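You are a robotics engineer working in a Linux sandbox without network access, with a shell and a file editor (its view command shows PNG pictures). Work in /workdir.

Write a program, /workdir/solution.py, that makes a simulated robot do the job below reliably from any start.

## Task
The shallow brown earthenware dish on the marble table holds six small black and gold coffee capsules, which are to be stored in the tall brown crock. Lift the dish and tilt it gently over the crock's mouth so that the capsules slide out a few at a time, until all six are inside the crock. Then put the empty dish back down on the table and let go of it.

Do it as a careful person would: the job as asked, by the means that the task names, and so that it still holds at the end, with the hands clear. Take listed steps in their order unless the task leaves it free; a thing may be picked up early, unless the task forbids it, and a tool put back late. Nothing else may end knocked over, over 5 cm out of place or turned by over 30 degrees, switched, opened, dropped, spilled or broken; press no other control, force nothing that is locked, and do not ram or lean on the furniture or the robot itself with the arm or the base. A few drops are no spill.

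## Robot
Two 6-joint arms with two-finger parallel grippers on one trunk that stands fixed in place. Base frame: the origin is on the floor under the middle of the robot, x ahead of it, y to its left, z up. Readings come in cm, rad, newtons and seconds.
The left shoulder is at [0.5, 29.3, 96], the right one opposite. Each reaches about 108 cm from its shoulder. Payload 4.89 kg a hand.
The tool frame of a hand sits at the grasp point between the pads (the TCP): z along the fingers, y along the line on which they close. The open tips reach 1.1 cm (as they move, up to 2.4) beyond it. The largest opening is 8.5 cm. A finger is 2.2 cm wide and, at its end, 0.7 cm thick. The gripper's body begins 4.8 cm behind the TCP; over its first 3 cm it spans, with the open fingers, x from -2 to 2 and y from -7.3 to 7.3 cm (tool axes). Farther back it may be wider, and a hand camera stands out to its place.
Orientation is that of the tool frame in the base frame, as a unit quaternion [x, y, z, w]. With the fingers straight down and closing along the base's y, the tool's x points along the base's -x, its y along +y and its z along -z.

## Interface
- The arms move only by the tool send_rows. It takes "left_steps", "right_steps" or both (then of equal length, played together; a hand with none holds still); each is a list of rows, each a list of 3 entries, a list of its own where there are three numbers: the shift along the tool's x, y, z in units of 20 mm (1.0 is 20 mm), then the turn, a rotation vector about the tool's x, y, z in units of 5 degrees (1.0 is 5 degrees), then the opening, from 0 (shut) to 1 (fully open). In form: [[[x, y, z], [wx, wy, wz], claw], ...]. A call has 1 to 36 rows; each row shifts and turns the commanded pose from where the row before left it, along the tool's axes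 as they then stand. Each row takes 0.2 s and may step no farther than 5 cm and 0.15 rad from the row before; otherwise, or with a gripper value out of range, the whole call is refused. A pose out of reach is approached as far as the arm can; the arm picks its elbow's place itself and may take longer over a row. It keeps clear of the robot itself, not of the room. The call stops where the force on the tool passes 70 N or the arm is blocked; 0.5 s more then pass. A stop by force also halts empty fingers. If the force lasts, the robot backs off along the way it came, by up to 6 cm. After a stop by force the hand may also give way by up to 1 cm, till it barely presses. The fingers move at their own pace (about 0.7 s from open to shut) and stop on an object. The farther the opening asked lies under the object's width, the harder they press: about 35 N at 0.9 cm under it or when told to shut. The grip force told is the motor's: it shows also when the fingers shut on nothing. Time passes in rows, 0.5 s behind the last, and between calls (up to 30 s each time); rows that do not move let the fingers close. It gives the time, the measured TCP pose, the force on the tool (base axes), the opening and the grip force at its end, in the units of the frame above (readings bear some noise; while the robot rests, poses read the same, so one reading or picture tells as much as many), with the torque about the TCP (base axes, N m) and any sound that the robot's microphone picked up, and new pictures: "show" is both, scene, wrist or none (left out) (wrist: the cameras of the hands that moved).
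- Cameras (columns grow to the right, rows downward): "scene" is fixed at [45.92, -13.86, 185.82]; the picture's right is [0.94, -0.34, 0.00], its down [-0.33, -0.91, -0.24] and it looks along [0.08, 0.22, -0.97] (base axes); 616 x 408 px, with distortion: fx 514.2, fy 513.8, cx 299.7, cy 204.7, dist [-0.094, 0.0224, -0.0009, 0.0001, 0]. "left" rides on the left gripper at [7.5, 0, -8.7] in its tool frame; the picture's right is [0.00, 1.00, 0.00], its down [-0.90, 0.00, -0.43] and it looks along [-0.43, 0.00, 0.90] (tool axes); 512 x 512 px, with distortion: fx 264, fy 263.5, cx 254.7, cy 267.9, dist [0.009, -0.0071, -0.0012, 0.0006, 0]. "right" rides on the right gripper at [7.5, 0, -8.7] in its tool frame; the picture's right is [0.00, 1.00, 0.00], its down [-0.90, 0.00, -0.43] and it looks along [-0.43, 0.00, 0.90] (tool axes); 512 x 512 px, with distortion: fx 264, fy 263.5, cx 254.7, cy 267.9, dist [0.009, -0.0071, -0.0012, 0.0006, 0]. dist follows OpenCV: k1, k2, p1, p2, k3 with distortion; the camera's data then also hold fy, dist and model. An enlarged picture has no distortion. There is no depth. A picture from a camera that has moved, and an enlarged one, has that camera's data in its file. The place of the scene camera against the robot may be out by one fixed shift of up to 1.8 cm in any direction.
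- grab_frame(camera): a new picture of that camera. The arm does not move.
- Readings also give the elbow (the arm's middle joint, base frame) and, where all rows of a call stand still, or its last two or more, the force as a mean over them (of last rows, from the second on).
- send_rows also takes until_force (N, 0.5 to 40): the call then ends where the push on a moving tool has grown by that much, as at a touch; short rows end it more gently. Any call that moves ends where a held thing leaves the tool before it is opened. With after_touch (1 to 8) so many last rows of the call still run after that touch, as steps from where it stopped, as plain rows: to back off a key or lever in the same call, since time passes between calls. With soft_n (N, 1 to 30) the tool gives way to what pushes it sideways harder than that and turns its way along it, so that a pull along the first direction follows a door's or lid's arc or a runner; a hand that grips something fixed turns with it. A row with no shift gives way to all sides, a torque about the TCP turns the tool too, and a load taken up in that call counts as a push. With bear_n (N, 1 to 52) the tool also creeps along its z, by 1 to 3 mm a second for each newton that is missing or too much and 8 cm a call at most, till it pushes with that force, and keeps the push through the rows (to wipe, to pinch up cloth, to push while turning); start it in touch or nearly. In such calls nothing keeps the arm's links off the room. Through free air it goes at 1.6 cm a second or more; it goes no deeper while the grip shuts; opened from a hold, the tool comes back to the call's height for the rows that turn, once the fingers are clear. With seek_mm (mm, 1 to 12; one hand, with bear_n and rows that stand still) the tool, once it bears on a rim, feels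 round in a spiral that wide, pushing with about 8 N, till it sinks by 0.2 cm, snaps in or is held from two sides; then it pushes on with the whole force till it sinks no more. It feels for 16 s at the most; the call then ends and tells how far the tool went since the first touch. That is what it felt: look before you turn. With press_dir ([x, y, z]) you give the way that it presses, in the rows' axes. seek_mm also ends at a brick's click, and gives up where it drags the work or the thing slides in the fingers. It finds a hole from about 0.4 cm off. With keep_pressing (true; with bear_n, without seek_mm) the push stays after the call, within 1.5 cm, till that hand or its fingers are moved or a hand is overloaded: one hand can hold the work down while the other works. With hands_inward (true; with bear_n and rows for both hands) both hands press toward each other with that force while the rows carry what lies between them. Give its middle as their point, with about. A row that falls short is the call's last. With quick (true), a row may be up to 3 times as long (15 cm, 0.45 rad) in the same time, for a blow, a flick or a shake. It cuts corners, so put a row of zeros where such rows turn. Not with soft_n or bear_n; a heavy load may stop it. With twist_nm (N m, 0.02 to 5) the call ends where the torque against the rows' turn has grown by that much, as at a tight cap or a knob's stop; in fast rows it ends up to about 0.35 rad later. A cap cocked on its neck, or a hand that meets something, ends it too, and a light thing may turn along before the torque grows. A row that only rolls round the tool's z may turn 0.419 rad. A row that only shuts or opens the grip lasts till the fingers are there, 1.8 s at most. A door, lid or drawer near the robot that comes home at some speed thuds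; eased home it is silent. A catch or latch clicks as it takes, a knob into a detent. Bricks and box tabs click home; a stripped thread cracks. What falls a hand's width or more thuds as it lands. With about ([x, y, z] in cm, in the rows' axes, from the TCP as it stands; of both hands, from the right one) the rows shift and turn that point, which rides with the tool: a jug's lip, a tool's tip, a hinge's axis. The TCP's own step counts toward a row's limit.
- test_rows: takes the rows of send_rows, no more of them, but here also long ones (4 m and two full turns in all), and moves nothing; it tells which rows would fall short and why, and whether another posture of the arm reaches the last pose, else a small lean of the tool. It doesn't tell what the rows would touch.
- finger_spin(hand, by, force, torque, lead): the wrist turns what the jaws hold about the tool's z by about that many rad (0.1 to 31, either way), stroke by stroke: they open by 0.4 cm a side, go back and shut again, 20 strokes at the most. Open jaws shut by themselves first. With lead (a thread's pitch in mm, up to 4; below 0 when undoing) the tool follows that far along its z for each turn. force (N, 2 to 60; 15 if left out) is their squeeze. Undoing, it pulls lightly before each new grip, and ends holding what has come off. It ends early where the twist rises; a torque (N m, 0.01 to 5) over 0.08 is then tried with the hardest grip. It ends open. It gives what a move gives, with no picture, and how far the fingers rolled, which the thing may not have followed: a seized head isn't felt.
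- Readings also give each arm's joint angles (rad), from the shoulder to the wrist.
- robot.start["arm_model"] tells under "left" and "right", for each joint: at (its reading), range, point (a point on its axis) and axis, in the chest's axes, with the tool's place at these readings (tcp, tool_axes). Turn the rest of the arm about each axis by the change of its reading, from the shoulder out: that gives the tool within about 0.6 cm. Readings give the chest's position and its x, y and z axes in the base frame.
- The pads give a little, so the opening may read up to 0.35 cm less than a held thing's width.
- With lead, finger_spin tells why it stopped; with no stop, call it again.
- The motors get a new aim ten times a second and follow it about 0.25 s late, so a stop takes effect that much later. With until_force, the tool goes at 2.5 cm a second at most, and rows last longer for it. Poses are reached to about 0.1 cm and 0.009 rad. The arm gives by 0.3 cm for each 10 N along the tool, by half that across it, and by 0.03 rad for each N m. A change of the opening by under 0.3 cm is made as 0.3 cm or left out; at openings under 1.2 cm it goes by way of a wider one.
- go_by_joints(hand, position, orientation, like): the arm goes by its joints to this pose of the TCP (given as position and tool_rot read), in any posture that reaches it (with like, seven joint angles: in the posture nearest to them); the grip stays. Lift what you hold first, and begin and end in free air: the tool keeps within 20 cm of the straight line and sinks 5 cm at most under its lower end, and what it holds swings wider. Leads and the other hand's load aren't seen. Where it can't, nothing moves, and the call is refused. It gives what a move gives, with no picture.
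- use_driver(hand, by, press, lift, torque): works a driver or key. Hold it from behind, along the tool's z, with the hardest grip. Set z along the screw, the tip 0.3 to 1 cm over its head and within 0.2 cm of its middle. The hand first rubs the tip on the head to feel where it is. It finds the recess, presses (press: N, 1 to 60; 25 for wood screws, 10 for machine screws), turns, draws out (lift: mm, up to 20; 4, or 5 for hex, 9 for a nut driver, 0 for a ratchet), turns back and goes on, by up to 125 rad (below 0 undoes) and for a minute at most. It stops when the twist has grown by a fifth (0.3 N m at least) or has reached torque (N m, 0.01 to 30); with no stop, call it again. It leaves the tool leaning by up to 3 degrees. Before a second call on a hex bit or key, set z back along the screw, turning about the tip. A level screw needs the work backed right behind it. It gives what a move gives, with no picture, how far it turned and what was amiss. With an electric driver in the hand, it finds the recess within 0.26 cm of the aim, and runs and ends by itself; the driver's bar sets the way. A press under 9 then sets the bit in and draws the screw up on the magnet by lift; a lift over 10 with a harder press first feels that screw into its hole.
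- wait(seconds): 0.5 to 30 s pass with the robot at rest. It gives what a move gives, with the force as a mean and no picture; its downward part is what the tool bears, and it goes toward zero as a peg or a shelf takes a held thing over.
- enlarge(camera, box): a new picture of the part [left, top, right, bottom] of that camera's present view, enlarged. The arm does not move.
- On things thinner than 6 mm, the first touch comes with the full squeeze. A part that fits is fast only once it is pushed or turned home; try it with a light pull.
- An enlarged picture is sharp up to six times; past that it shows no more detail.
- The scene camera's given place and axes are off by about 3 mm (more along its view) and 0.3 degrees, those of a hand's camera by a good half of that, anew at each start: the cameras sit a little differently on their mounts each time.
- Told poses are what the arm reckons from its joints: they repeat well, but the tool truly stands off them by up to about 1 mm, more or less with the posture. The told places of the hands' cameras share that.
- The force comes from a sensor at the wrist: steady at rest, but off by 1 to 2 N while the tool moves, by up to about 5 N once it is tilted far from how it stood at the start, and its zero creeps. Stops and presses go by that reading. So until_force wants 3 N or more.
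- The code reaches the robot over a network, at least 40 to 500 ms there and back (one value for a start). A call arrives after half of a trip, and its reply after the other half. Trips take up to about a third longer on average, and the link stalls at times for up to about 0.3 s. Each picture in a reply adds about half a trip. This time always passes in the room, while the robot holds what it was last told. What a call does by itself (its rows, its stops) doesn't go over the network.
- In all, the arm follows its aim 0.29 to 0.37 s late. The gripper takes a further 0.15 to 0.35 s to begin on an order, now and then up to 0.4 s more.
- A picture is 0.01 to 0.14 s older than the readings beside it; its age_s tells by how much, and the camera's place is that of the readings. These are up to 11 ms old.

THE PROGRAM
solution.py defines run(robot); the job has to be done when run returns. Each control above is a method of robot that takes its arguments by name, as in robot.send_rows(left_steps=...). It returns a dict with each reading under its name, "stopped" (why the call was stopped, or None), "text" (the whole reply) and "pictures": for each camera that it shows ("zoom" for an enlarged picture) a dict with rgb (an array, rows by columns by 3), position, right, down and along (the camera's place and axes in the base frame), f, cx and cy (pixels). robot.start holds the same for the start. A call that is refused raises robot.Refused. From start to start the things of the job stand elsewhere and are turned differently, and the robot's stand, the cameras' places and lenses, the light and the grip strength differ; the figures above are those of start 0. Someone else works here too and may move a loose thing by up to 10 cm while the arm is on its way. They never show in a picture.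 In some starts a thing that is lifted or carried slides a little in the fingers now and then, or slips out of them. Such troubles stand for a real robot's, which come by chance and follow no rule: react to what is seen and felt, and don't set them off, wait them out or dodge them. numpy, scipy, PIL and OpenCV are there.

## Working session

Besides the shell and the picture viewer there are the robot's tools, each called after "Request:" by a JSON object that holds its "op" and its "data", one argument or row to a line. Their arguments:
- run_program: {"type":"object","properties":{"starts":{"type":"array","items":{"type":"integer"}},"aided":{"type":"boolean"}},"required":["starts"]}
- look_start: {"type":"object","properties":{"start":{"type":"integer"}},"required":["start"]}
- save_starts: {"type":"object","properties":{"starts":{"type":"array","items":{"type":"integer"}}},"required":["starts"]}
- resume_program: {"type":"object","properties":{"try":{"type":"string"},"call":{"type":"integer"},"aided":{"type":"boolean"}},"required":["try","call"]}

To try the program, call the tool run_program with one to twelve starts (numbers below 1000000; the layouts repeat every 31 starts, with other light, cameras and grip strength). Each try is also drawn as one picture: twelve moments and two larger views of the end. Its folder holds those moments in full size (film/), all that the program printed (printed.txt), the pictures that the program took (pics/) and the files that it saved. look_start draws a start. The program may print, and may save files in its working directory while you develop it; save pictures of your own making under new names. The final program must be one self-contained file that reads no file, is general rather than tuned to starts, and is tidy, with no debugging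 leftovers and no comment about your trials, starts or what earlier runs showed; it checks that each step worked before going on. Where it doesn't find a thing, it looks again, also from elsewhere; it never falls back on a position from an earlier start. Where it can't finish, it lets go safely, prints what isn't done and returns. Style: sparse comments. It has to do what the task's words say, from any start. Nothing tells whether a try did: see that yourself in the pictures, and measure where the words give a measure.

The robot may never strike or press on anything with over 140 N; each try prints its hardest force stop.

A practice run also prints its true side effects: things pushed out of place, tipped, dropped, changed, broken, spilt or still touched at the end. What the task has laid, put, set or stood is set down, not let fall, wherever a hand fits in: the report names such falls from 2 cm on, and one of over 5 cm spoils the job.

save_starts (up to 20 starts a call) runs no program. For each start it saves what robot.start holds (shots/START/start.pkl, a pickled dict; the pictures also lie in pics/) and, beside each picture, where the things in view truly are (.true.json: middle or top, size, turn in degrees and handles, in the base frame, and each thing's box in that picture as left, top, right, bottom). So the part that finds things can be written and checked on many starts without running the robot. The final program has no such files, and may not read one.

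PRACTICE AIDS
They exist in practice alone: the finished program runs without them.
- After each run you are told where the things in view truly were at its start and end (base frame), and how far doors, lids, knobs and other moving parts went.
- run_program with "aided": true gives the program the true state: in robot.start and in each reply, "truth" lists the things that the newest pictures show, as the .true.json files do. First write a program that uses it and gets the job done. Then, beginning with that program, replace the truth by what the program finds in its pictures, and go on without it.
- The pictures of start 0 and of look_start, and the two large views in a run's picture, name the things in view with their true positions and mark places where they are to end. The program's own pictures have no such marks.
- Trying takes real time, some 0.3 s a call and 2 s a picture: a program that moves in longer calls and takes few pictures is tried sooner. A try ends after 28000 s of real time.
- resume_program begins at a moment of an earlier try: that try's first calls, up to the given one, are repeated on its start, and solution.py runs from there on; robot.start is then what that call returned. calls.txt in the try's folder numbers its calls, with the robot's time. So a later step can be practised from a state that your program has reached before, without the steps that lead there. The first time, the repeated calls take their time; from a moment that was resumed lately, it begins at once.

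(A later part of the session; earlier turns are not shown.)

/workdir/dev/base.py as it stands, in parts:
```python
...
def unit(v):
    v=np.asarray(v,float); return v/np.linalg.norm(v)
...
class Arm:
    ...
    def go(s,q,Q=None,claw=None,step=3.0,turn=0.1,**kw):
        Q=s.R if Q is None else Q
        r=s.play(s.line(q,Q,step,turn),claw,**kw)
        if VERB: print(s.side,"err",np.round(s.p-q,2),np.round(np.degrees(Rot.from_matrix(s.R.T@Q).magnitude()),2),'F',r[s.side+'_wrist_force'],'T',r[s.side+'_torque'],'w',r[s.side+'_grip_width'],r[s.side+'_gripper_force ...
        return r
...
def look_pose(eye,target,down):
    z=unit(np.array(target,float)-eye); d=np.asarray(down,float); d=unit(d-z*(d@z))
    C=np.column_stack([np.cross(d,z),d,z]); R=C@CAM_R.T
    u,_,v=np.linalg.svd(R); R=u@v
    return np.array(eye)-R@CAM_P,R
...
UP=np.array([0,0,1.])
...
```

View /workdir/dev/a.png

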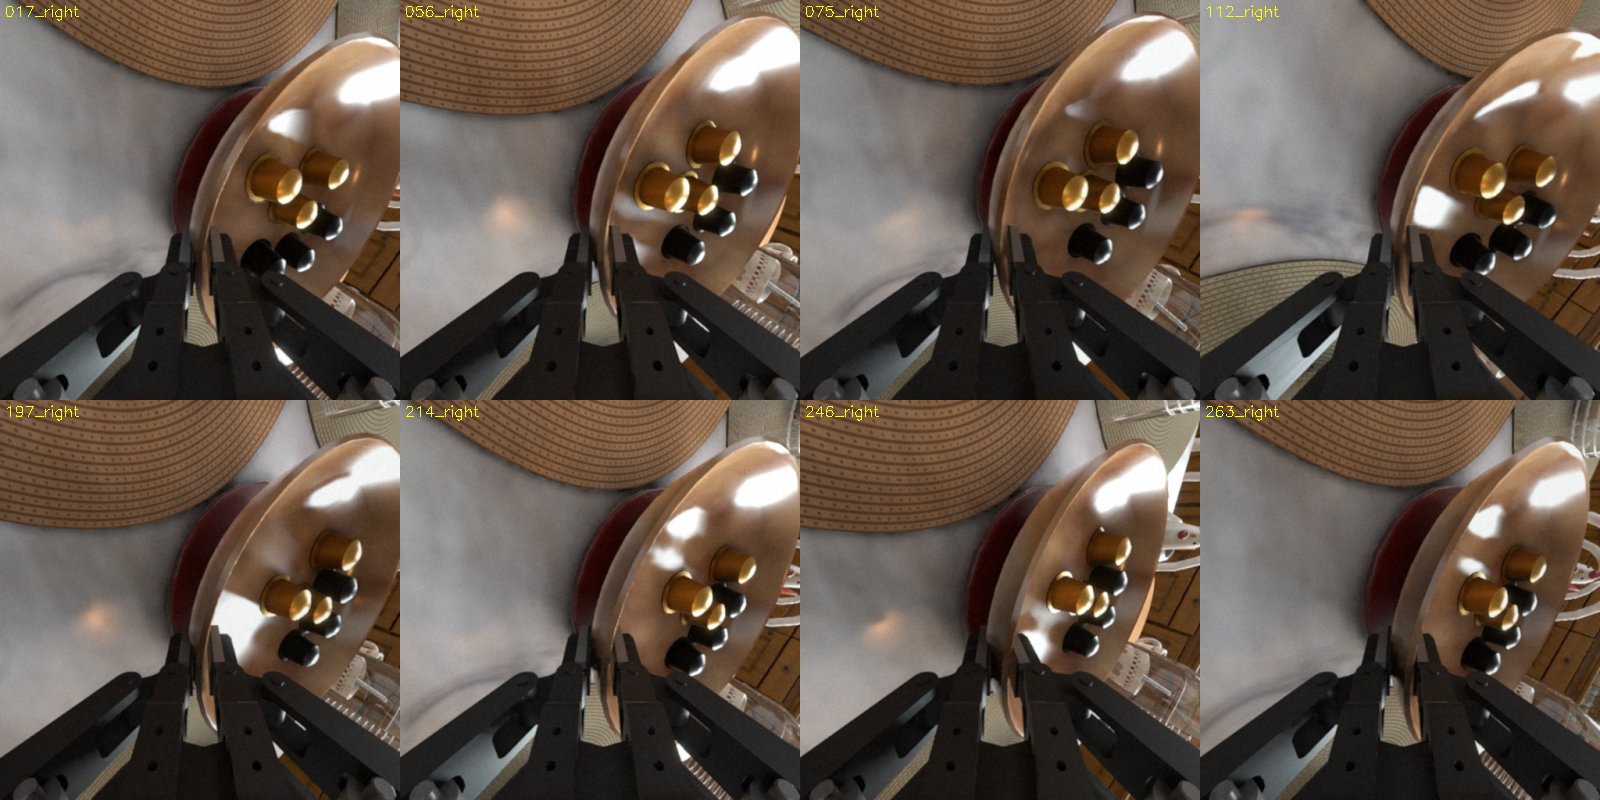

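```bash
cd /workdir; cat > dev/vis.py <<'E'
TABLE_Z=74.0
DISH_R,DISH_H=10.65,5.0
MOUTH_R,CROCK_H=6.9,20.3
def project(cam,pts):
    d=np.asarray(pts,float)-cam['position']
    z=d@cam['along']; z=np.where(z>1,z,np.nan)
    x,y=d@cam['right']/z,d@cam['down']/z
    k1,k2,p1,p2,k3=cam['dist'] if cam.get('dist') is not None else (0,)*5
    r2=x*x+y*y; k=np.where(r2<2.5,1+r2*(k1+r2*(k2+r2*k3)),np.nan)
    u=x*k+2*p1*x*y+p2*(r2+2*x*x); v=y*k+p1*(r2+2*y*y)+2*p2*x*y
    return np.nan_to_num(np.stack([cam['cx']+cam['f']*u,cam['cy']+cam.get('fy',cam['f'])*v],-1),nan=-1e4)
def sample(img,uv):
    uv=uv.astype(np.float32)
    return cv2.remap(img,uv[...,0],uv[...,1],cv2.INTER_LINEAR,borderMode=cv2.BORDER_CONSTANT,borderValue=(np.nan,)*4)
def tone(cam,blur=0.8):
    return np.log(cv2.GaussianBlur(cam['rgb'].astype(np.float32),(0,0),blur)+20)
def find_round(cam,kind,around,span,z):
    cell=0.35; radius=DISH_R if kind=='dish' else MOUTH_R
    s=np.arange(-span-radius-2,span+radius+2,cell); X,Y=np.meshgrid(around[0]+s,around[1]+s)
    top=sample(tone(cam),project(cam,np.stack([X,Y,0*X+z],-1)))
    g=(np.gradient(top,axis=1)+1j*np.gradient(top,axis=0))
    t=np.nan_to_num((g*g).mean(-1)); t=t/(np.abs(t)+0.06**2)
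    k=np.arange(-int(radius/cell)-6,int(radius/cell)+7)*cell; w=k[None]+1j*k[:,None]; r=np.abs(w)+1e-6
    def mean(img,ker): return cv2.filter2D(np.nan_to_num(img).astype(np.float32),-1,ker.astype(np.float32),borderType=cv2.BORDER_CONSTANT)
    ring=np.exp(-((r-radius)/0.35)**2); ring=ring/ring.sum()*(w/r)**2
    edge=mean(t.real,ring.real)+mean(t.imag,ring.imag)
    disc=lambda a,b:((r>a)&(r<b))/((r>a)&(r<b)).sum()
    grey=top.mean(-1); brown=(top[...,0]-top[...,2]>0.17)&(top[...,0]-top[...,1]>0.1)
    if kind=='dish': look=mean(brown,disc(7,10))
    else: look=np.clip((mean(grey,disc(7.2,8.4))-mean(grey,disc(4,6.5)))/0.6,0,1)*mean(brown,disc(4.5,8.4))**.5
    score=edge*look*(np.hypot(X-around[0],Y-around[1])<=span)
    i=np.unravel_index(score.argmax(),score.shape)
    second=np.where(np.hypot(X-X[i],Y-Y[i])>3,score,0).max()
    return np.array([X[i],Y[i],z]),float(score[i]),float(second)
E
cat dev/base.py dev/vis.py > dev/t3.py; cat >> dev/t3.py <<'E'
import json,time
for sn in range(40):
    st=pickle.load(open(f'shots/{sn}/start.pkl','rb')); T=json.load(open(f'shots/{sn}/pics/000_scene.true.json'))['things']
    D=np.array([t for t in T if 'dish' in t['name']][0]['centre']); C=np.array([t for t in T if 'crock' in t['name']][0]['centre'])
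    cam=st['pictures']['scene']
    d=find_round(cam,'dish',(70,0),60,TABLE_Z+DISH_H); c=find_round(cam,'crock',(70,0),60,TABLE_Z+CROCK_H)
    print(sn,np.round(d[0]-D,1)[:2],'%.2f %.2f'%d[1:],np.round(c[0]-C,1)[:2],'%.2f %.2f'%c[1:],end=' | ' if sn%2==0 else '\n')
E
time python3 dev/t3.py
```

```text
0 [ 0.4 -0.8] 0.69 0.37 [-55.9 -76.8] nan nan | 1 [-2.1 -0.1] 0.69 0.38 [-13.4 -83.6] nan nan
2 [-0.7 -0.7] 0.52 0.39 [-11.6 -71.8] nan nan | 3 [ 0.5 -0.3] 0.66 0.32 [-47.9 -87.9] nan nan
4 [-1.3 -0.3] 0.64 0.33 [-60.1 -71.8] nan nan | 5 [-0.7 -0.7] 0.55 0.37 [ 34.7 -71.8] nan nan
6 [-0.6 -0.3] 0.66 0.42 [ 39.3 -58.8] nan nan | 7 [-1.5 -0.8] 0.66 0.45 [ 33.5 -76.8] nan nan
8 [0.4 0.1] 0.59 0.33 [-52.8 -70.3] nan nan | 9 [-0.2  0.6] 0.57 0.30 [-45.  -76.8] nan nan
10 [ 1.1 -1.3] 0.70 0.32 [-52.9 -83.7] nan nan | 11 [0.1 0.1] 0.55 0.36 [-47.8 -67.2] nan nan
12 [0.  0.7] 0.61 0.41 [ 50.1 -67.6] nan nan | 13 [ 0.7 -1.1] 0.60 0.46 [-86.7 -61. ] nan nan
14 [0.4 0.3] 0.59 0.28 [ 63.7 -64.2] nan nan | 15 [-0.5 -0.1] 0.59 0.38 [-25.  -76.8] nan nan
16 [0.1 1. ] 0.62 0.43 [ 66.3 -76.8] nan nan | 17 [-1.7 -0.1] 0.59 0.38 [-52.9 -83.1] nan nan
18 [-0.6 -0.1] 0.63 0.41 [-44.7 -76.8] nan nan | 19 [ 0.4 -0.2] 0.68 0.30 [ 66.5 -67.8] nan nan
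20 [-0.5 -0.4] 0.72 0.38 [ 14.9 -76.8] nan nan | 21 [-0.8  0.2] 0.67 0.44 [ 25.1 -67.8] nan nan
22 [0.1 0.4] 0.68 0.27 [-46.4 -71.8] nan nan | 23 [0.6 0.4] 0.61 0.38 [-38.6 -84.7] nan nan
24 [-1.6 -0.3] 0.54 0.35 [ 46.4 -66.2] nan nan | 25 [ 0.6 -0.2] 0.52 0.35 [ 53.1 -52.4] nan nan
26 [-0.3 -0.4] 0.64 0.40 [ 30.5 -65.6] nan nan | 27 [-0.8 -0.4] 0.70 0.36 [-31.2 -76.8] nan nan
28 [-1.1  0.7] 0.60 0.31 [-54.8 -87.6] nan nan | 29 [-1.2  0.1] 0.41 0.26 [ 50.2 -66.9] nan nan
30 [-0.5 -1. ] 0.58 0.33 [ 59.  -66.9] nan nan | 31 [ 0.4 -1.1] 0.62 0.47 [ 14.4 -76.8] nan nan
32 [0.4 0.9] 0.64 0.43 [-52.9 -83.6] nan nan | 33 [-0.4  0.4] 0.61 0.33 [ 60.2 -71.8] nan nan
34 [-0.9  0.4] 0.62 0.38 [-23.  -87.9] nan nan | 35 [-0.3  0. ] 0.64 0.40 [-60.8 -71.8] nan nan
36 [-1.   0.4] 0.68 0.42 [-48.6 -71.8] nan nan | 37 [ 0.5 -0.6] 0.70 0.41 [-47.8 -58.8] nan nan
38 [-0.8 -0.8] 0.60 0.39 [-16.9 -76.8] nan nan | 39 [-1.  -1.3] 0.61 0.39 [ 44.5 -70.3] nan nan/workdir/dev/t3.py:80: RuntimeWarning: invalid value encountered in sqrt
  else: look=np.clip((mean(grey,disc(7.2,8.4))-mean(grey,disc(4,6.5)))/0.6,0,1)*mean(brown,disc(4.5,8.4))**.5

real	0m6.739s
user	0m5.763s
sys	0m0.964s
```

```bash
cd /workdir; python3 - <<'E'
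s=open('dev/vis.py').read()
s=s.replace("*mean(brown,disc(4.5,8.4))**.5","*np.clip(mean(brown,disc(7.2,8.6))*1.5,0,1)")
s=s.replace("""ring=np.exp(-((r-radius)/0.35)**2); ring=ring/ring.sum()*(w/r)**2""","""band=lambda c,s:np.exp(-((r-c)/s)**2)/np.exp(-((r-c)/s)**2).sum()
    ring=(band(radius,0.35)-0.7*band(radius-1.7,0.6))*(w/r)**2""")
s=s.replace("if kind=='dish': look=mean(brown,disc(7,10))","if kind=='dish': look=mean(brown,disc(7,10))**2")
s=s.replace("score=edge*look","score=edge*look")
open('dev/vis.py','w').write(s)
E
cat > dev/t3b.py <<'E'
import json,time
out=[]
for sn in range(40):
    st=pickle.load(open(f'shots/{sn}/start.pkl','rb')); T=json.load(open(f'shots/{sn}/pics/000_scene.true.json'))['things']
    D=np.array([t for t in T if 'dish' in t['name']][0]['centre']); C=np.array([t for t in T if 'crock' in t['name']][0]['centre'])
    cam=st['pictures']['scene']
    d=find_round(cam,'dish',(70,0),60,TABLE_Z+DISH_H); c=find_round(cam,'crock',(70,0),60,TABLE_Z+CROCK_H)
    out.append([np.linalg.norm((d[0]-D)[:2]),d[1],d[2],d[1]-d[2],np.linalg.norm((c[0]-C)[:2]),c[1],c[2],c[1]-c[2]])
out=np.array(out); np.set_printoptions(precision=2,suppress=True); print(out.min(0),out.mean(0),out.max(0),out.argmin(0),sep='\n')
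E
cat dev/base.py dev/vis.py dev/t3b.py > dev/t3.py; python3 dev/t3.py
```

```text
[0.18 0.25 0.16 0.01 0.29 0.35 0.17 0.  ]
[1.75 0.49 0.26 0.22 1.39 0.73 0.27 0.46]
[33.89  0.59  0.35  0.35 21.52  0.87  0.39  0.67]
[11 29  9 29 18 27 38 27]
```

```bash
cd /workdir; cat dev/base.py dev/vis.py > dev/t3.py; cat >> dev/t3.py <<'E'
import json
ims=[]
for sn in range(40):
    st=pickle.load(open(f'shots/{sn}/start.pkl','rb')); T=json.load(open(f'shots/{sn}/pics/000_scene.true.json'))['things']
    D=np.array([t for t in T if 'dish' in t['name']][0]['centre']); C=np.array([t for t in T if 'crock' in t['name']][0]['centre'])
    cam=st['pictures']['scene']
    d=find_round(cam,'dish',(70,0),60,TABLE_Z+DISH_H); c=find_round(cam,'crock',(70,0),60,TABLE_Z+CROCK_H)
    if d[1]-d[2]<.15 or c[1]-c[2]<.25:
        print(sn,np.round(d[0]-D,1)[:2],'%.2f %.2f'%d[1:],np.round(c[0]-C,1)[:2],'%.2f %.2f'%c[1:])
        u=project(cam,(D+C)/2).astype(int); ims.append(cv2.resize(cv2.getRectSubPix(cam['rgb'],(200,200),(float(u[0]),float(u[1]))),None,fx=2,fy=2))
cv2.imwrite('dev/a.png',np.hstack(ims[:5])[:,:,::-1])
E
python3 dev/t3.py
```

```text
4 [-1.3 -0.3] 0.50 0.26 [-1.3 -0.4] 0.51 0.27
5 [-0.7 -0.7] 0.42 0.29 [-0.3 -0.8] 0.73 0.24
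9 [-0.2  0.6] 0.45 0.16 [0.1 0.9] 0.41 0.19
11 [0.1 0.1] 0.39 0.28 [0.5 0.3] 0.71 0.27
25 [ 0.6 -0.2] 0.40 0.25 [1.3 0.1] 0.71 0.24
27 [-0.8 -0.4] 0.53 0.26 [ 18.5 -11. ] 0.35 0.35
29 [ -1.6 -33.9] 0.25 0.24 [-0.9  0.3] 0.76 0.20
```

View /workdir/dev/a.png

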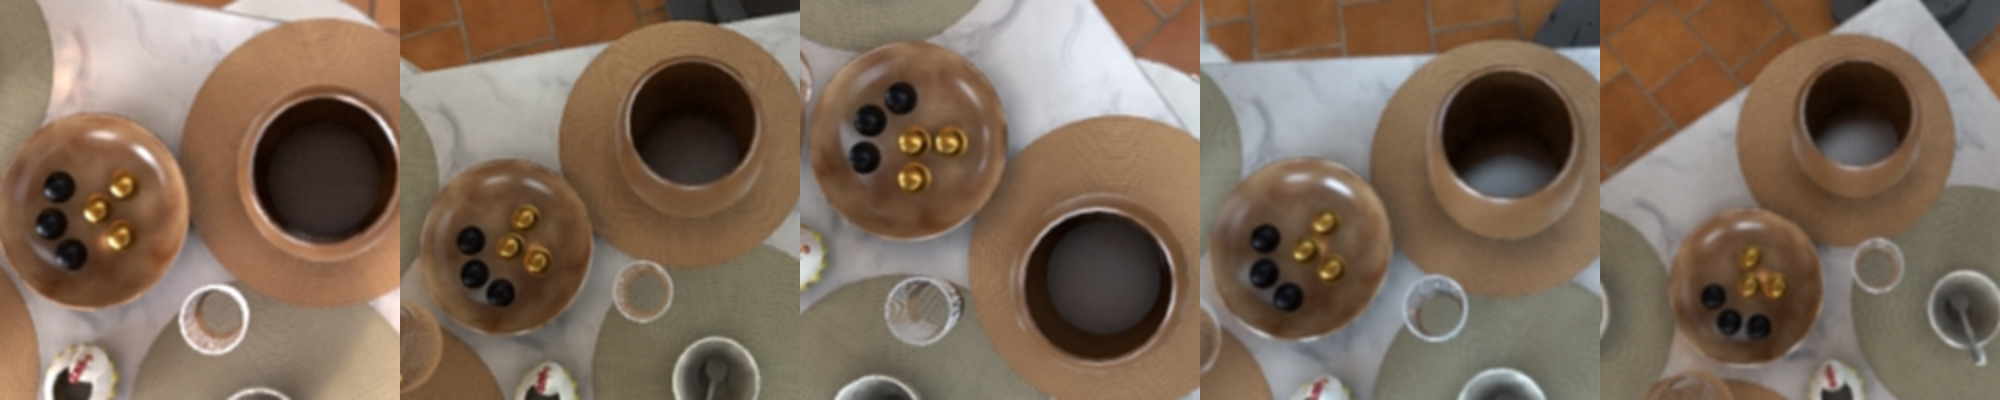

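```bash
cd /workdir; python3 - <<'E'
s=open('dev/vis.py').read()
i=s.index('def find_round')
s=s[:i]+'''def find_round(cam,kind,around,span,z):
    cell=0.35; radius=DISH_R if kind=='dish' else MOUTH_R
    s=np.arange(-span-radius-2,span+radius+2,cell); X,Y=np.meshgrid(around[0]+s,around[1]+s)
    top=sample(tone(cam),project(cam,np.stack([X,Y,0*X+z],-1)))
    g=(np.gradient(top,axis=1)+1j*np.gradient(top,axis=0))
    t=np.nan_to_num((g*g).mean(-1)); t=t/(np.abs(t)+0.06**2)
    k=np.arange(-int(radius/cell)-6,int(radius/cell)+7)*cell; w=k[None]+1j*k[:,None]; r=np.abs(w)+1e-6
    def mean(img,ker): return cv2.filter2D(np.nan_to_num(img).astype(np.float32),-1,ker.astype(np.float32),borderType=cv2.BORDER_CONSTANT)
    band=lambda c,s:np.exp(-((r-c)/s)**2)/np.exp(-((r-c)/s)**2).sum()
    ring=(band(radius,0.35)-(kind=='dish')*0.5*band(radius-1.7,0.6))*(w/r)**2
    edge=mean(t.real,ring.real)+mean(t.imag,ring.imag)
    grey=top.mean(-1); brown=np.clip(np.minimum(top[...,0]-top[...,2],2*(top[...,0]-top[...,1]))/0.2,0,1)
    if kind=='dish':
        spots=mean(grey,band(0,4))-grey>0.5
        look=mean(brown,band(8.5,1.2))**2*(0.6+0.4*np.clip(mean(spots,band(3,4))/0.04,0,1))
    else: look=np.clip((mean(grey,band(7.8,.5))-mean(grey,band(5.8,.6)))/0.6,0,1)*np.clip(mean(brown,band(8,.6))*1.4-.2,0,1)
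    score=edge*look*(np.hypot(X-around[0],Y-around[1])<=span)
    i=np.unravel_index(score.argmax(),score.shape)
    second=np.where(np.hypot(X-X[i],Y-Y[i])>3,score,0).max()
    return np.array([X[i],Y[i],z]),float(score[i]),float(second)
'''
open('dev/vis.py','w').write(s)
E
cat dev/base.py dev/vis.py dev/t3b.py > dev/t3.py; python3 dev/t3.py
cat dev/base.py dev/vis.py > solution.py; cat >> solution.py <<'E'
def run(robot):
    cam=robot.start['pictures']['scene']
    D=find_round(cam,'dish',(70,0),60,TABLE_Z+DISH_H)[0]; C=find_round(cam,'crock',(70,0),60,TABLE_Z+CROCK_H)[0]
    mid=0.6*D+0.4*C
    hand='left' if mid[1]>0 else 'right'; sg=1 if hand=='left' else -1
    a=Arm(robot,hand); b=Arm(robot,'right' if sg>0 else 'left')
    b.go([30,-sg*55,127],step=4)
    pics=[]; base=np.array([6,sg*42,0]); u=unit((mid-base)*[1,1,0]); u=unit(u+[1,0,0]); v=np.cross(UP,u)*sg
    eye0=mid-u*18; eye0[2]=128
    over=np.linalg.norm((eye0-base)[:2])-66
    if over>0: eye0-=u*over
    for du,dv in((-4,7),(-4,-7),(7,0)):
        eye=eye0+u*du+v*dv; z=unit(mid*[1,1,0]+[0,0,80]-eye); w=unit(np.cross(z,UP)); z=Rot.from_rotvec(w*np.radians(18)).apply(z)
        p,R=look_pose(eye,eye+z,UP)
        r=a.go(p,R,step=4,show='wrist'); pics.append(r['pictures'][hand]); print(np.round(a.p-p,1),r[hand+'_joint angles'])
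    pickle.dump((pics,robot.start['truth'],r['truth']),open('pics.pkl','wb'))
    print([(t['name'],t['centre'],t['size']) for t in r['truth'] if 'caps' not in t['name']])
E
```

```text
[0.18 0.4  0.17 0.13 0.11 0.64 0.13 0.43]
[0.93 0.53 0.28 0.25 0.88 0.8  0.22 0.57]
[2.05 0.63 0.37 0.41 1.91 0.86 0.33 0.69]
[11 29 29  5 21 15 24 34]
```

Request:
{"op": "run_program", "data": {
  "starts": [0,13,29,16,25,3],
  "aided": true
}}

```text
start 0: the program ran to its end; ended at 10 s after 4 calls; force stops 0; side effects: none; picture: runs/008_start0/film.png
truly, at the start (base frame, cm): earthenware dish middle [78.1, -6.8, 76.9], turned 180.0 degrees; salting crock middle [57.0, 7.9, 84.3], turned 180.0 degrees; coffee capsule middle [83.1, -9.3, 76.5], turned 101.0 degrees; coffee capsule middle [79.7, -11.8, 76.5], turned 129.0 degrees; coffee capsule middle [83.7, -5.2, 76.5], turned 177.0 degrees; coffee capsule middle [74.1, -6.8, 76.5], turned 180.0 degrees; coffee capsule middle [78.1, -2.8, 76.5], turned 180.0 degrees; coffee capsule middle [78.1, -6.8, 76.5], turned 180.0 degrees
truly, at the end (base frame, cm): earthenware dish middle [78.1, -6.8, 76.9], turned 180.0 degrees; salting crock middle [57.0, 7.9, 84.3], turned 180.0 degrees; coffee capsule middle [83.1, -9.3, 76.5], turned 101.0 degrees; coffee capsule middle [79.7, -11.8, 76.5], turned 129.0 degrees; coffee capsule middle [83.7, -5.2, 76.5], turned 177.0 degrees; coffee capsule middle [74.1, -6.8, 76.5], turned 180.0 degrees; coffee capsule middle [78.1, -2.8, 76.5], turned 180.0 degrees; coffee capsule middle [78.1, -6.8, 76.5], turned 180.0 degrees; ribbed glass middle [75.3, 11.0, 80.0], turned 180.0 degrees
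[ 0.   0.1 -0. ] [0.305, 0.115, 0.0, 1.356, 1.773, 1.487, -0.271]
[-0.  0.  0.] [0.529, 0.225, 0.0, 1.218, 1.714, 1.737, 0.532]
[-0.  -0.1 -0. ] [0.389, 0.541, 0.0, 0.754, 1.391, 1.578, 0.11]
[('earthenware dish', [78.1, -6.8, 76.9], [21.6, 21.6, 4.4]), ('salting crock', [57.0, 7.9, 84.3], [18.0, 17.1, 20.0]), ('ribbed glass', [75.3, 11.0, 80.0], [6.8, 6.5, 11.5])]

start 13: the program ran to its end; ended at 10 s after 4 calls; force stops 0; side effects: none; picture: runs/008_start13/film.png
truly, at the start (base frame, cm): earthenware dish middle [76.8, 6.8, 76.9], turned 0.0 degrees; salting crock middle [97.9, -7.9, 84.3], turned 0.0 degrees; coffee capsule middle [71.8, 9.3, 76.5], turned -79.0 degrees; coffee capsule middle [75.2, 11.8, 76.5], turned -51.0 degrees; coffee capsule middle [71.2, 5.2, 76.5], turned -3.0 degrees; coffee capsule middle [80.8, 6.8, 76.5], turned 0.0 degrees; coffee capsule middle [76.8, 2.8, 76.5], turned 0.0 degrees; coffee capsule middle [76.8, 6.8, 76.5], turned 0.0 degrees
truly, at the end (base frame, cm): earthenware dish middle [76.8, 6.8, 76.9], turned 0.0 degrees; salting crock middle [97.9, -7.9, 84.3], turned 0.0 degrees; coffee capsule middle [71.8, 9.3, 76.5], turned -79.0 degrees; coffee capsule middle [75.2, 11.8, 76.5], turned -51.0 degrees; coffee capsule middle [71.2, 5.2, 76.5], turned -3.0 degrees; coffee capsule middle [80.8, 6.8, 76.5], turned 0.0 degrees; coffee capsule middle [76.8, 2.8, 76.5], turned 0.0 degrees; coffee capsule middle [76.8, 6.8, 76.5], turned 0.0 degrees; ribbed glass middle [79.6, -11.0, 80.0], turned 0.0 degrees
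[ 0. -0.  0.] [0.262, 0.274, 0.0, 1.185, 1.868, 1.478, -0.204]
[ 0.  -0.   0.1] [0.485, 0.396, 0.0, 1.012, 1.785, 1.766, 0.456]
[-0.   0.1 -0. ] [0.351, 0.791, 0.0, 0.342, 1.358, 1.592, 0.103]
[('earthenware dish', [76.8, 6.8, 76.9], [21.6, 21.6, 4.4]), ('salting crock', [97.9, -7.9, 84.3], [18.0, 17.1, 20.0]), ('ribbed glass', [79.6, -11.0, 80.0], [6.8, 6.5, 11.5])]

start 29: the program ran to its end; ended at 10 s after 4 calls; force stops 0; side effects: none; picture: runs/008_start29/film.png
truly, at the start (base frame, cm): earthenware dish middle [96.9, 2.5, 76.9], turned -135.0 degrees; salting crock middle [71.6, -2.0, 84.3], turned -135.0 degrees; coffee capsule middle [102.2, 4.3, 76.5], turned 146.0 degrees; coffee capsule middle [101.6, 0.1, 76.5], turned 174.0 degrees; coffee capsule middle [99.8, 7.6, 76.5], turned -138.0 degrees; coffee capsule middle [94.1, -0.3, 76.5], turned -135.0 degrees; coffee capsule middle [94.1, 5.3, 76.5], turned -135.0 degrees; coffee capsule middle [96.9, 2.5, 76.5], turned -135.0 degrees
truly, at the end (base frame, cm): earthenware dish middle [96.9, 2.5, 76.9], turned -135.0 degrees; salting crock middle [71.6, -2.0, 84.3], turned -135.0 degrees; coffee capsule middle [102.2, 4.3, 76.5], turned 146.0 degrees; coffee capsule middle [101.6, 0.1, 76.5], turned 174.0 degrees; coffee capsule middle [99.8, 7.6, 76.5], turned -138.0 degrees; coffee capsule middle [94.1, -0.3, 76.5], turned -135.0 degrees; coffee capsule middle [94.1, 5.3, 76.5], turned -135.0 degrees; coffee capsule middle [96.9, 2.5, 76.5], turned -135.0 degrees; ribbed glass middle [82.4, 13.1, 80.0], turned -135.0 degrees
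[ 0. -0.  0.] [0.258, 0.274, 0.0, 1.185, 1.869, 1.485, -0.204]
[-0.1 -0.   0. ] [0.478, 0.393, 0.0, 1.016, 1.784, 1.759, 0.44]
[ 0.1  0.  -0.1] [0.342, 0.803, 0.0, 0.319, 1.337, 1.587, 0.105]
[('earthenware dish', [96.9, 2.5, 76.9], [21.6, 21.6, 4.4]), ('salting crock', [71.6, -2.0, 84.3], [18.0, 17.1, 20.0]), ('ribbed glass', [82.4, 13.1, 80.0], [6.8, 6.5, 11.5])]

start 16: the program ran to its end; ended at 10 s after 4 calls; force stops 0; side effects: none; picture: runs/008_start16/film.png
truly, at the start (base frame, cm): earthenware dish middle [65.8, -6.8, 76.9], turned 180.0 degrees; salting crock middle [44.7, 7.9, 84.3], turned 180.0 degrees; coffee capsule middle [70.8, -9.3, 76.5], turned 101.0 degrees; coffee capsule middle [67.4, -11.8, 76.5], turned 129.0 degrees; coffee capsule middle [71.4, -5.2, 76.5], turned 177.0 degrees; coffee capsule middle [61.8, -6.8, 76.5], turned 180.0 degrees; coffee capsule middle [65.8, -2.8, 76.5], turned 180.0 degrees; coffee capsule middle [65.8, -6.8, 76.5], turned 180.0 degrees
truly, at the end (base frame, cm): earthenware dish middle [65.8, -6.8, 76.9], turned 180.0 degrees; salting crock middle [44.7, 7.9, 84.3], turned 180.0 degrees; coffee capsule middle [70.8, -9.3, 76.5], turned 101.0 degrees; coffee capsule middle [67.4, -11.8, 76.5], turned 129.0 degrees; coffee capsule middle [71.4, -5.2, 76.5], turned 177.0 degrees; coffee capsule middle [61.8, -6.8, 76.5], turned 180.0 degrees; coffee capsule middle [65.8, -2.8, 76.5], turned 180.0 degrees; coffee capsule middle [65.8, -6.8, 76.5], turned 180.0 degrees; ribbed glass middle [63.0, 11.0, 80.0], turned 180.0 degrees
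[-0.   0.   0.1] [0.398, -0.112, 0.0, 1.583, 1.78, 1.491, -0.237]
[-0.1 -0.1 -0.1] [0.667, 0.03, 0.0, 1.442, 1.726, 1.759, 0.611]
[ 0.1 -0.   0.1] [0.49, 0.283, 0.0, 1.124, 1.503, 1.588, 0.148]
[('earthenware dish', [65.8, -6.8, 76.9], [21.6, 21.6, 4.4]), ('salting crock', [44.7, 7.9, 84.3], [18.0, 17.1, 20.0]), ('ribbed glass', [63.0, 11.0, 80.0], [6.8, 6.5, 11.5])]

start 25: the program ran to its end; ended at 10 s after 4 calls; force stops 0; side effects: none; picture: runs/008_start25/film.png
truly, at the start (base frame, cm): earthenware dish middle [80.0, -31.2, 76.9], turned 180.0 degrees; salting crock middle [58.9, -16.5, 84.3], turned -180.0 degrees; coffee capsule middle [85.0, -33.7, 76.5], turned 101.0 degrees; coffee capsule middle [81.6, -36.2, 76.5], turned 129.0 degrees; coffee capsule middle [85.6, -29.6, 76.5], turned 177.0 degrees; coffee capsule middle [76.0, -31.2, 76.5], turned 180.0 degrees; coffee capsule middle [80.0, -27.2, 76.5], turned 180.0 degrees; coffee capsule middle [80.0, -31.2, 76.5], turned 180.0 degrees
truly, at the end (base frame, cm): earthenware dish middle [80.0, -31.2, 76.9], turned 180.0 degrees; salting crock middle [58.9, -16.5, 84.3], turned -180.0 degrees; coffee capsule middle [85.0, -33.7, 76.5], turned 101.0 degrees; coffee capsule middle [81.6, -36.2, 76.5], turned 129.0 degrees; coffee capsule middle [85.6, -29.6, 76.5], turned 177.0 degrees; coffee capsule middle [76.0, -31.2, 76.5], turned 180.0 degrees; coffee capsule middle [80.0, -27.2, 76.5], turned 180.0 degrees; coffee capsule middle [80.0, -31.2, 76.5], turned 180.0 degrees; ribbed glass middle [77.2, -13.4, 80.0], turned -180.0 degrees
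[-0. -0. -0.] [-0.117, -0.052, 0.0, 1.522, 1.74, 1.41, -0.524]
[-0. -0. -0.] [0.147, -0.002, 0.0, 1.482, 1.782, 1.674, 0.316]
[0. 0. 0.] [0.04, 0.325, 0.0, 1.068, 1.489, 1.56, -0.08]
[('earthenware dish', [80.0, -31.2, 76.9], [21.6, 21.6, 4.4]), ('salting crock', [58.9, -16.5, 84.3], [18.0, 17.1, 20.0]), ('ribbed glass', [77.2, -13.4, 80.0], [6.8, 6.5, 11.5])]

start 3: the program ran to its end; ended at 10 s after 4 calls; force stops 0; side effects: none; picture: runs/008_start3/film.png
truly, at the start (base frame, cm): earthenware dish middle [70.0, 4.3, 76.9], turned 180.0 degrees; salting crock middle [49.0, 19.0, 84.3], turned 180.0 degrees; coffee capsule middle [75.0, 1.8, 76.5], turned 101.0 degrees; coffee capsule middle [71.6, -0.7, 76.5], turned 129.0 degrees; coffee capsule middle [75.6, 5.9, 76.5], turned 177.0 degrees; coffee capsule middle [66.0, 4.3, 76.5], turned 180.0 degrees; coffee capsule middle [70.0, 8.3, 76.5], turned 180.0 degrees; coffee capsule middle [70.0, 4.3, 76.5], turned 180.0 degrees
truly, at the end (base frame, cm): earthenware dish middle [70.0, 4.3, 76.9], turned 180.0 degrees; salting crock middle [49.0, 19.0, 84.3], turned 180.0 degrees; coffee capsule middle [75.0, 1.8, 76.5], turned 101.0 degrees; coffee capsule middle [71.6, -0.7, 76.5], turned 129.0 degrees; coffee capsule middle [75.6, 5.9, 76.5], turned 177.0 degrees; coffee capsule middle [66.0, 4.3, 76.5], turned 180.0 degrees; coffee capsule middle [70.0, 8.3, 76.5], turned 180.0 degrees; coffee capsule middle [70.0, 4.3, 76.5], turned 180.0 degrees; ribbed glass middle [67.2, 22.1, 80.0], turned 180.0 degrees
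[-0. -0. -0.] [0.185, -0.157, 0.0, 1.62, 1.756, 1.456, -0.363]
[-0.1  0.   0. ] [0.471, -0.052, 0.0, 1.524, 1.754, 1.73, 0.497]
[ 0.1  0.  -0.1] [0.311, 0.229, 0.0, 1.194, 1.517, 1.571, 0.051]
[('earthenware dish', [70.0, 4.3, 76.9], [21.6, 21.6, 4.4]), ('salting crock', [49.0, 19.0, 84.3], [18.0, 17.1, 20.0]), ('ribbed glass', [67.2, 22.1, 80.0], [6.8, 6.5, 11.5])]
```

```bash
cd /workdir; cat > dev/stereo.py <<'E'
def standing_things(views,table):
    ref=views[0]; h,w=ref['rgb'].shape[:2]
    def detail(cam):
        t=tone(cam,0.7); return t-cv2.GaussianBlur(t,(0,0),4)
    imgs=[detail(v) for v in views]
    u,v=np.meshgrid(np.arange(w),np.arange(HAND_FREE_ROWS))
    xy=cv2.undistortPoints(np.stack([u,v],-1).reshape(-1,1,2).astype(np.float32),np.array([[ref['f'],0,ref['cx']],[0,ref['fy'],ref['cy']],[0,0,1]]),np.array(ref['dist'],float)).reshape(-1,w,2)
    ray=xy[...,:1]*ref['right']+xy[...,1:]*ref['down']+ref['along']; ray=ray/-np.minimum(ray[...,2:],-0.2)
    above=ref['position'][2]-table
    levels=above-1/np.linspace(1/(above+80),1/(above-31),90)
    base=imgs[0][:HAND_FREE_ROWS]; box=lambda a:cv2.GaussianBlur(a,(0,0),2.5)
    energy=box((base*base).sum(-1)); cost=[]
    for z in levels:
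        pts=ref['position']+ray*(above-z); c=[]
        for cam,img in zip(views[1:],imgs[1:]):
            o=sample(img[:HAND_FREE_ROWS],project(cam,pts))
            c.append(np.nan_to_num(box(((base-o)**2).sum(-1))/(energy+box((o*o).sum(-1))+0.002),nan=1))
        cost.append(np.max(c,0))
    cost=np.array(cost); best=cost.argmin(0); low=cost.min(0); z=levels[best]
    flat=cost[levels<1.5].min(0)
    sure=(z>2.5)&(low<0.3)&(flat>low+0.2)&(energy>0.003)
    pts=ref['position']+ray*(above-z)[...,None]
    return pts[sure],z,sure
HAND_FREE_ROWS=300
E
cat dev/base.py dev/vis.py dev/stereo.py > dev/t4.py; cat >> dev/t4.py <<'E'
import time,sys
rows=[]
for sn in(0,13,29,25):
    pics,T,_=pickle.load(open(f'runs/008_start{sn}/pics.pkl','rb')); D=np.array(T[0]['centre'])
    t=time.time(); pts,z,sure=standing_things([pics[2],pics[0],pics[1]],74); print(time.time()-t,len(pts))
    col=lambda z:cv2.applyColorMap(np.clip(z*8,0,255).astype(np.uint8),cv2.COLORMAP_TURBO)[...,::-1]
    im=pics[2]['rgb'][:300].copy(); i2=im//2; i2[sure]=col(z)[sure]
    s=np.arange(-50,50,1/3); X,Y=np.meshgrid(D[0]+s,D[1]+s); top=sample(pics[2]['rgb'].astype(np.float32),project(pics[2],np.stack([X,Y,0*X+74],-1))); top=(np.nan_to_num(top)//2).astype(np.uint8)
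    pts=pts[np.argsort(pts[:,2])]; ij=np.round((pts[:,:2]-D[:2]+50)*3).astype(int); ok=((ij>=0)&(ij<300)).all(1); top[ij[ok,1],ij[ok,0]]=col(pts[ok,2:]-74)[:,0]
    rows.append(np.hstack([im,i2,top]))
cv2.imwrite('dev/a.png',np.vstack(rows)[:,:,::-1])
E
python3 dev/t4.py
```

```text
3.089134693145752 16938
2.808837652206421 21024
2.755295515060425 16931
2.8703622817993164 16354
```

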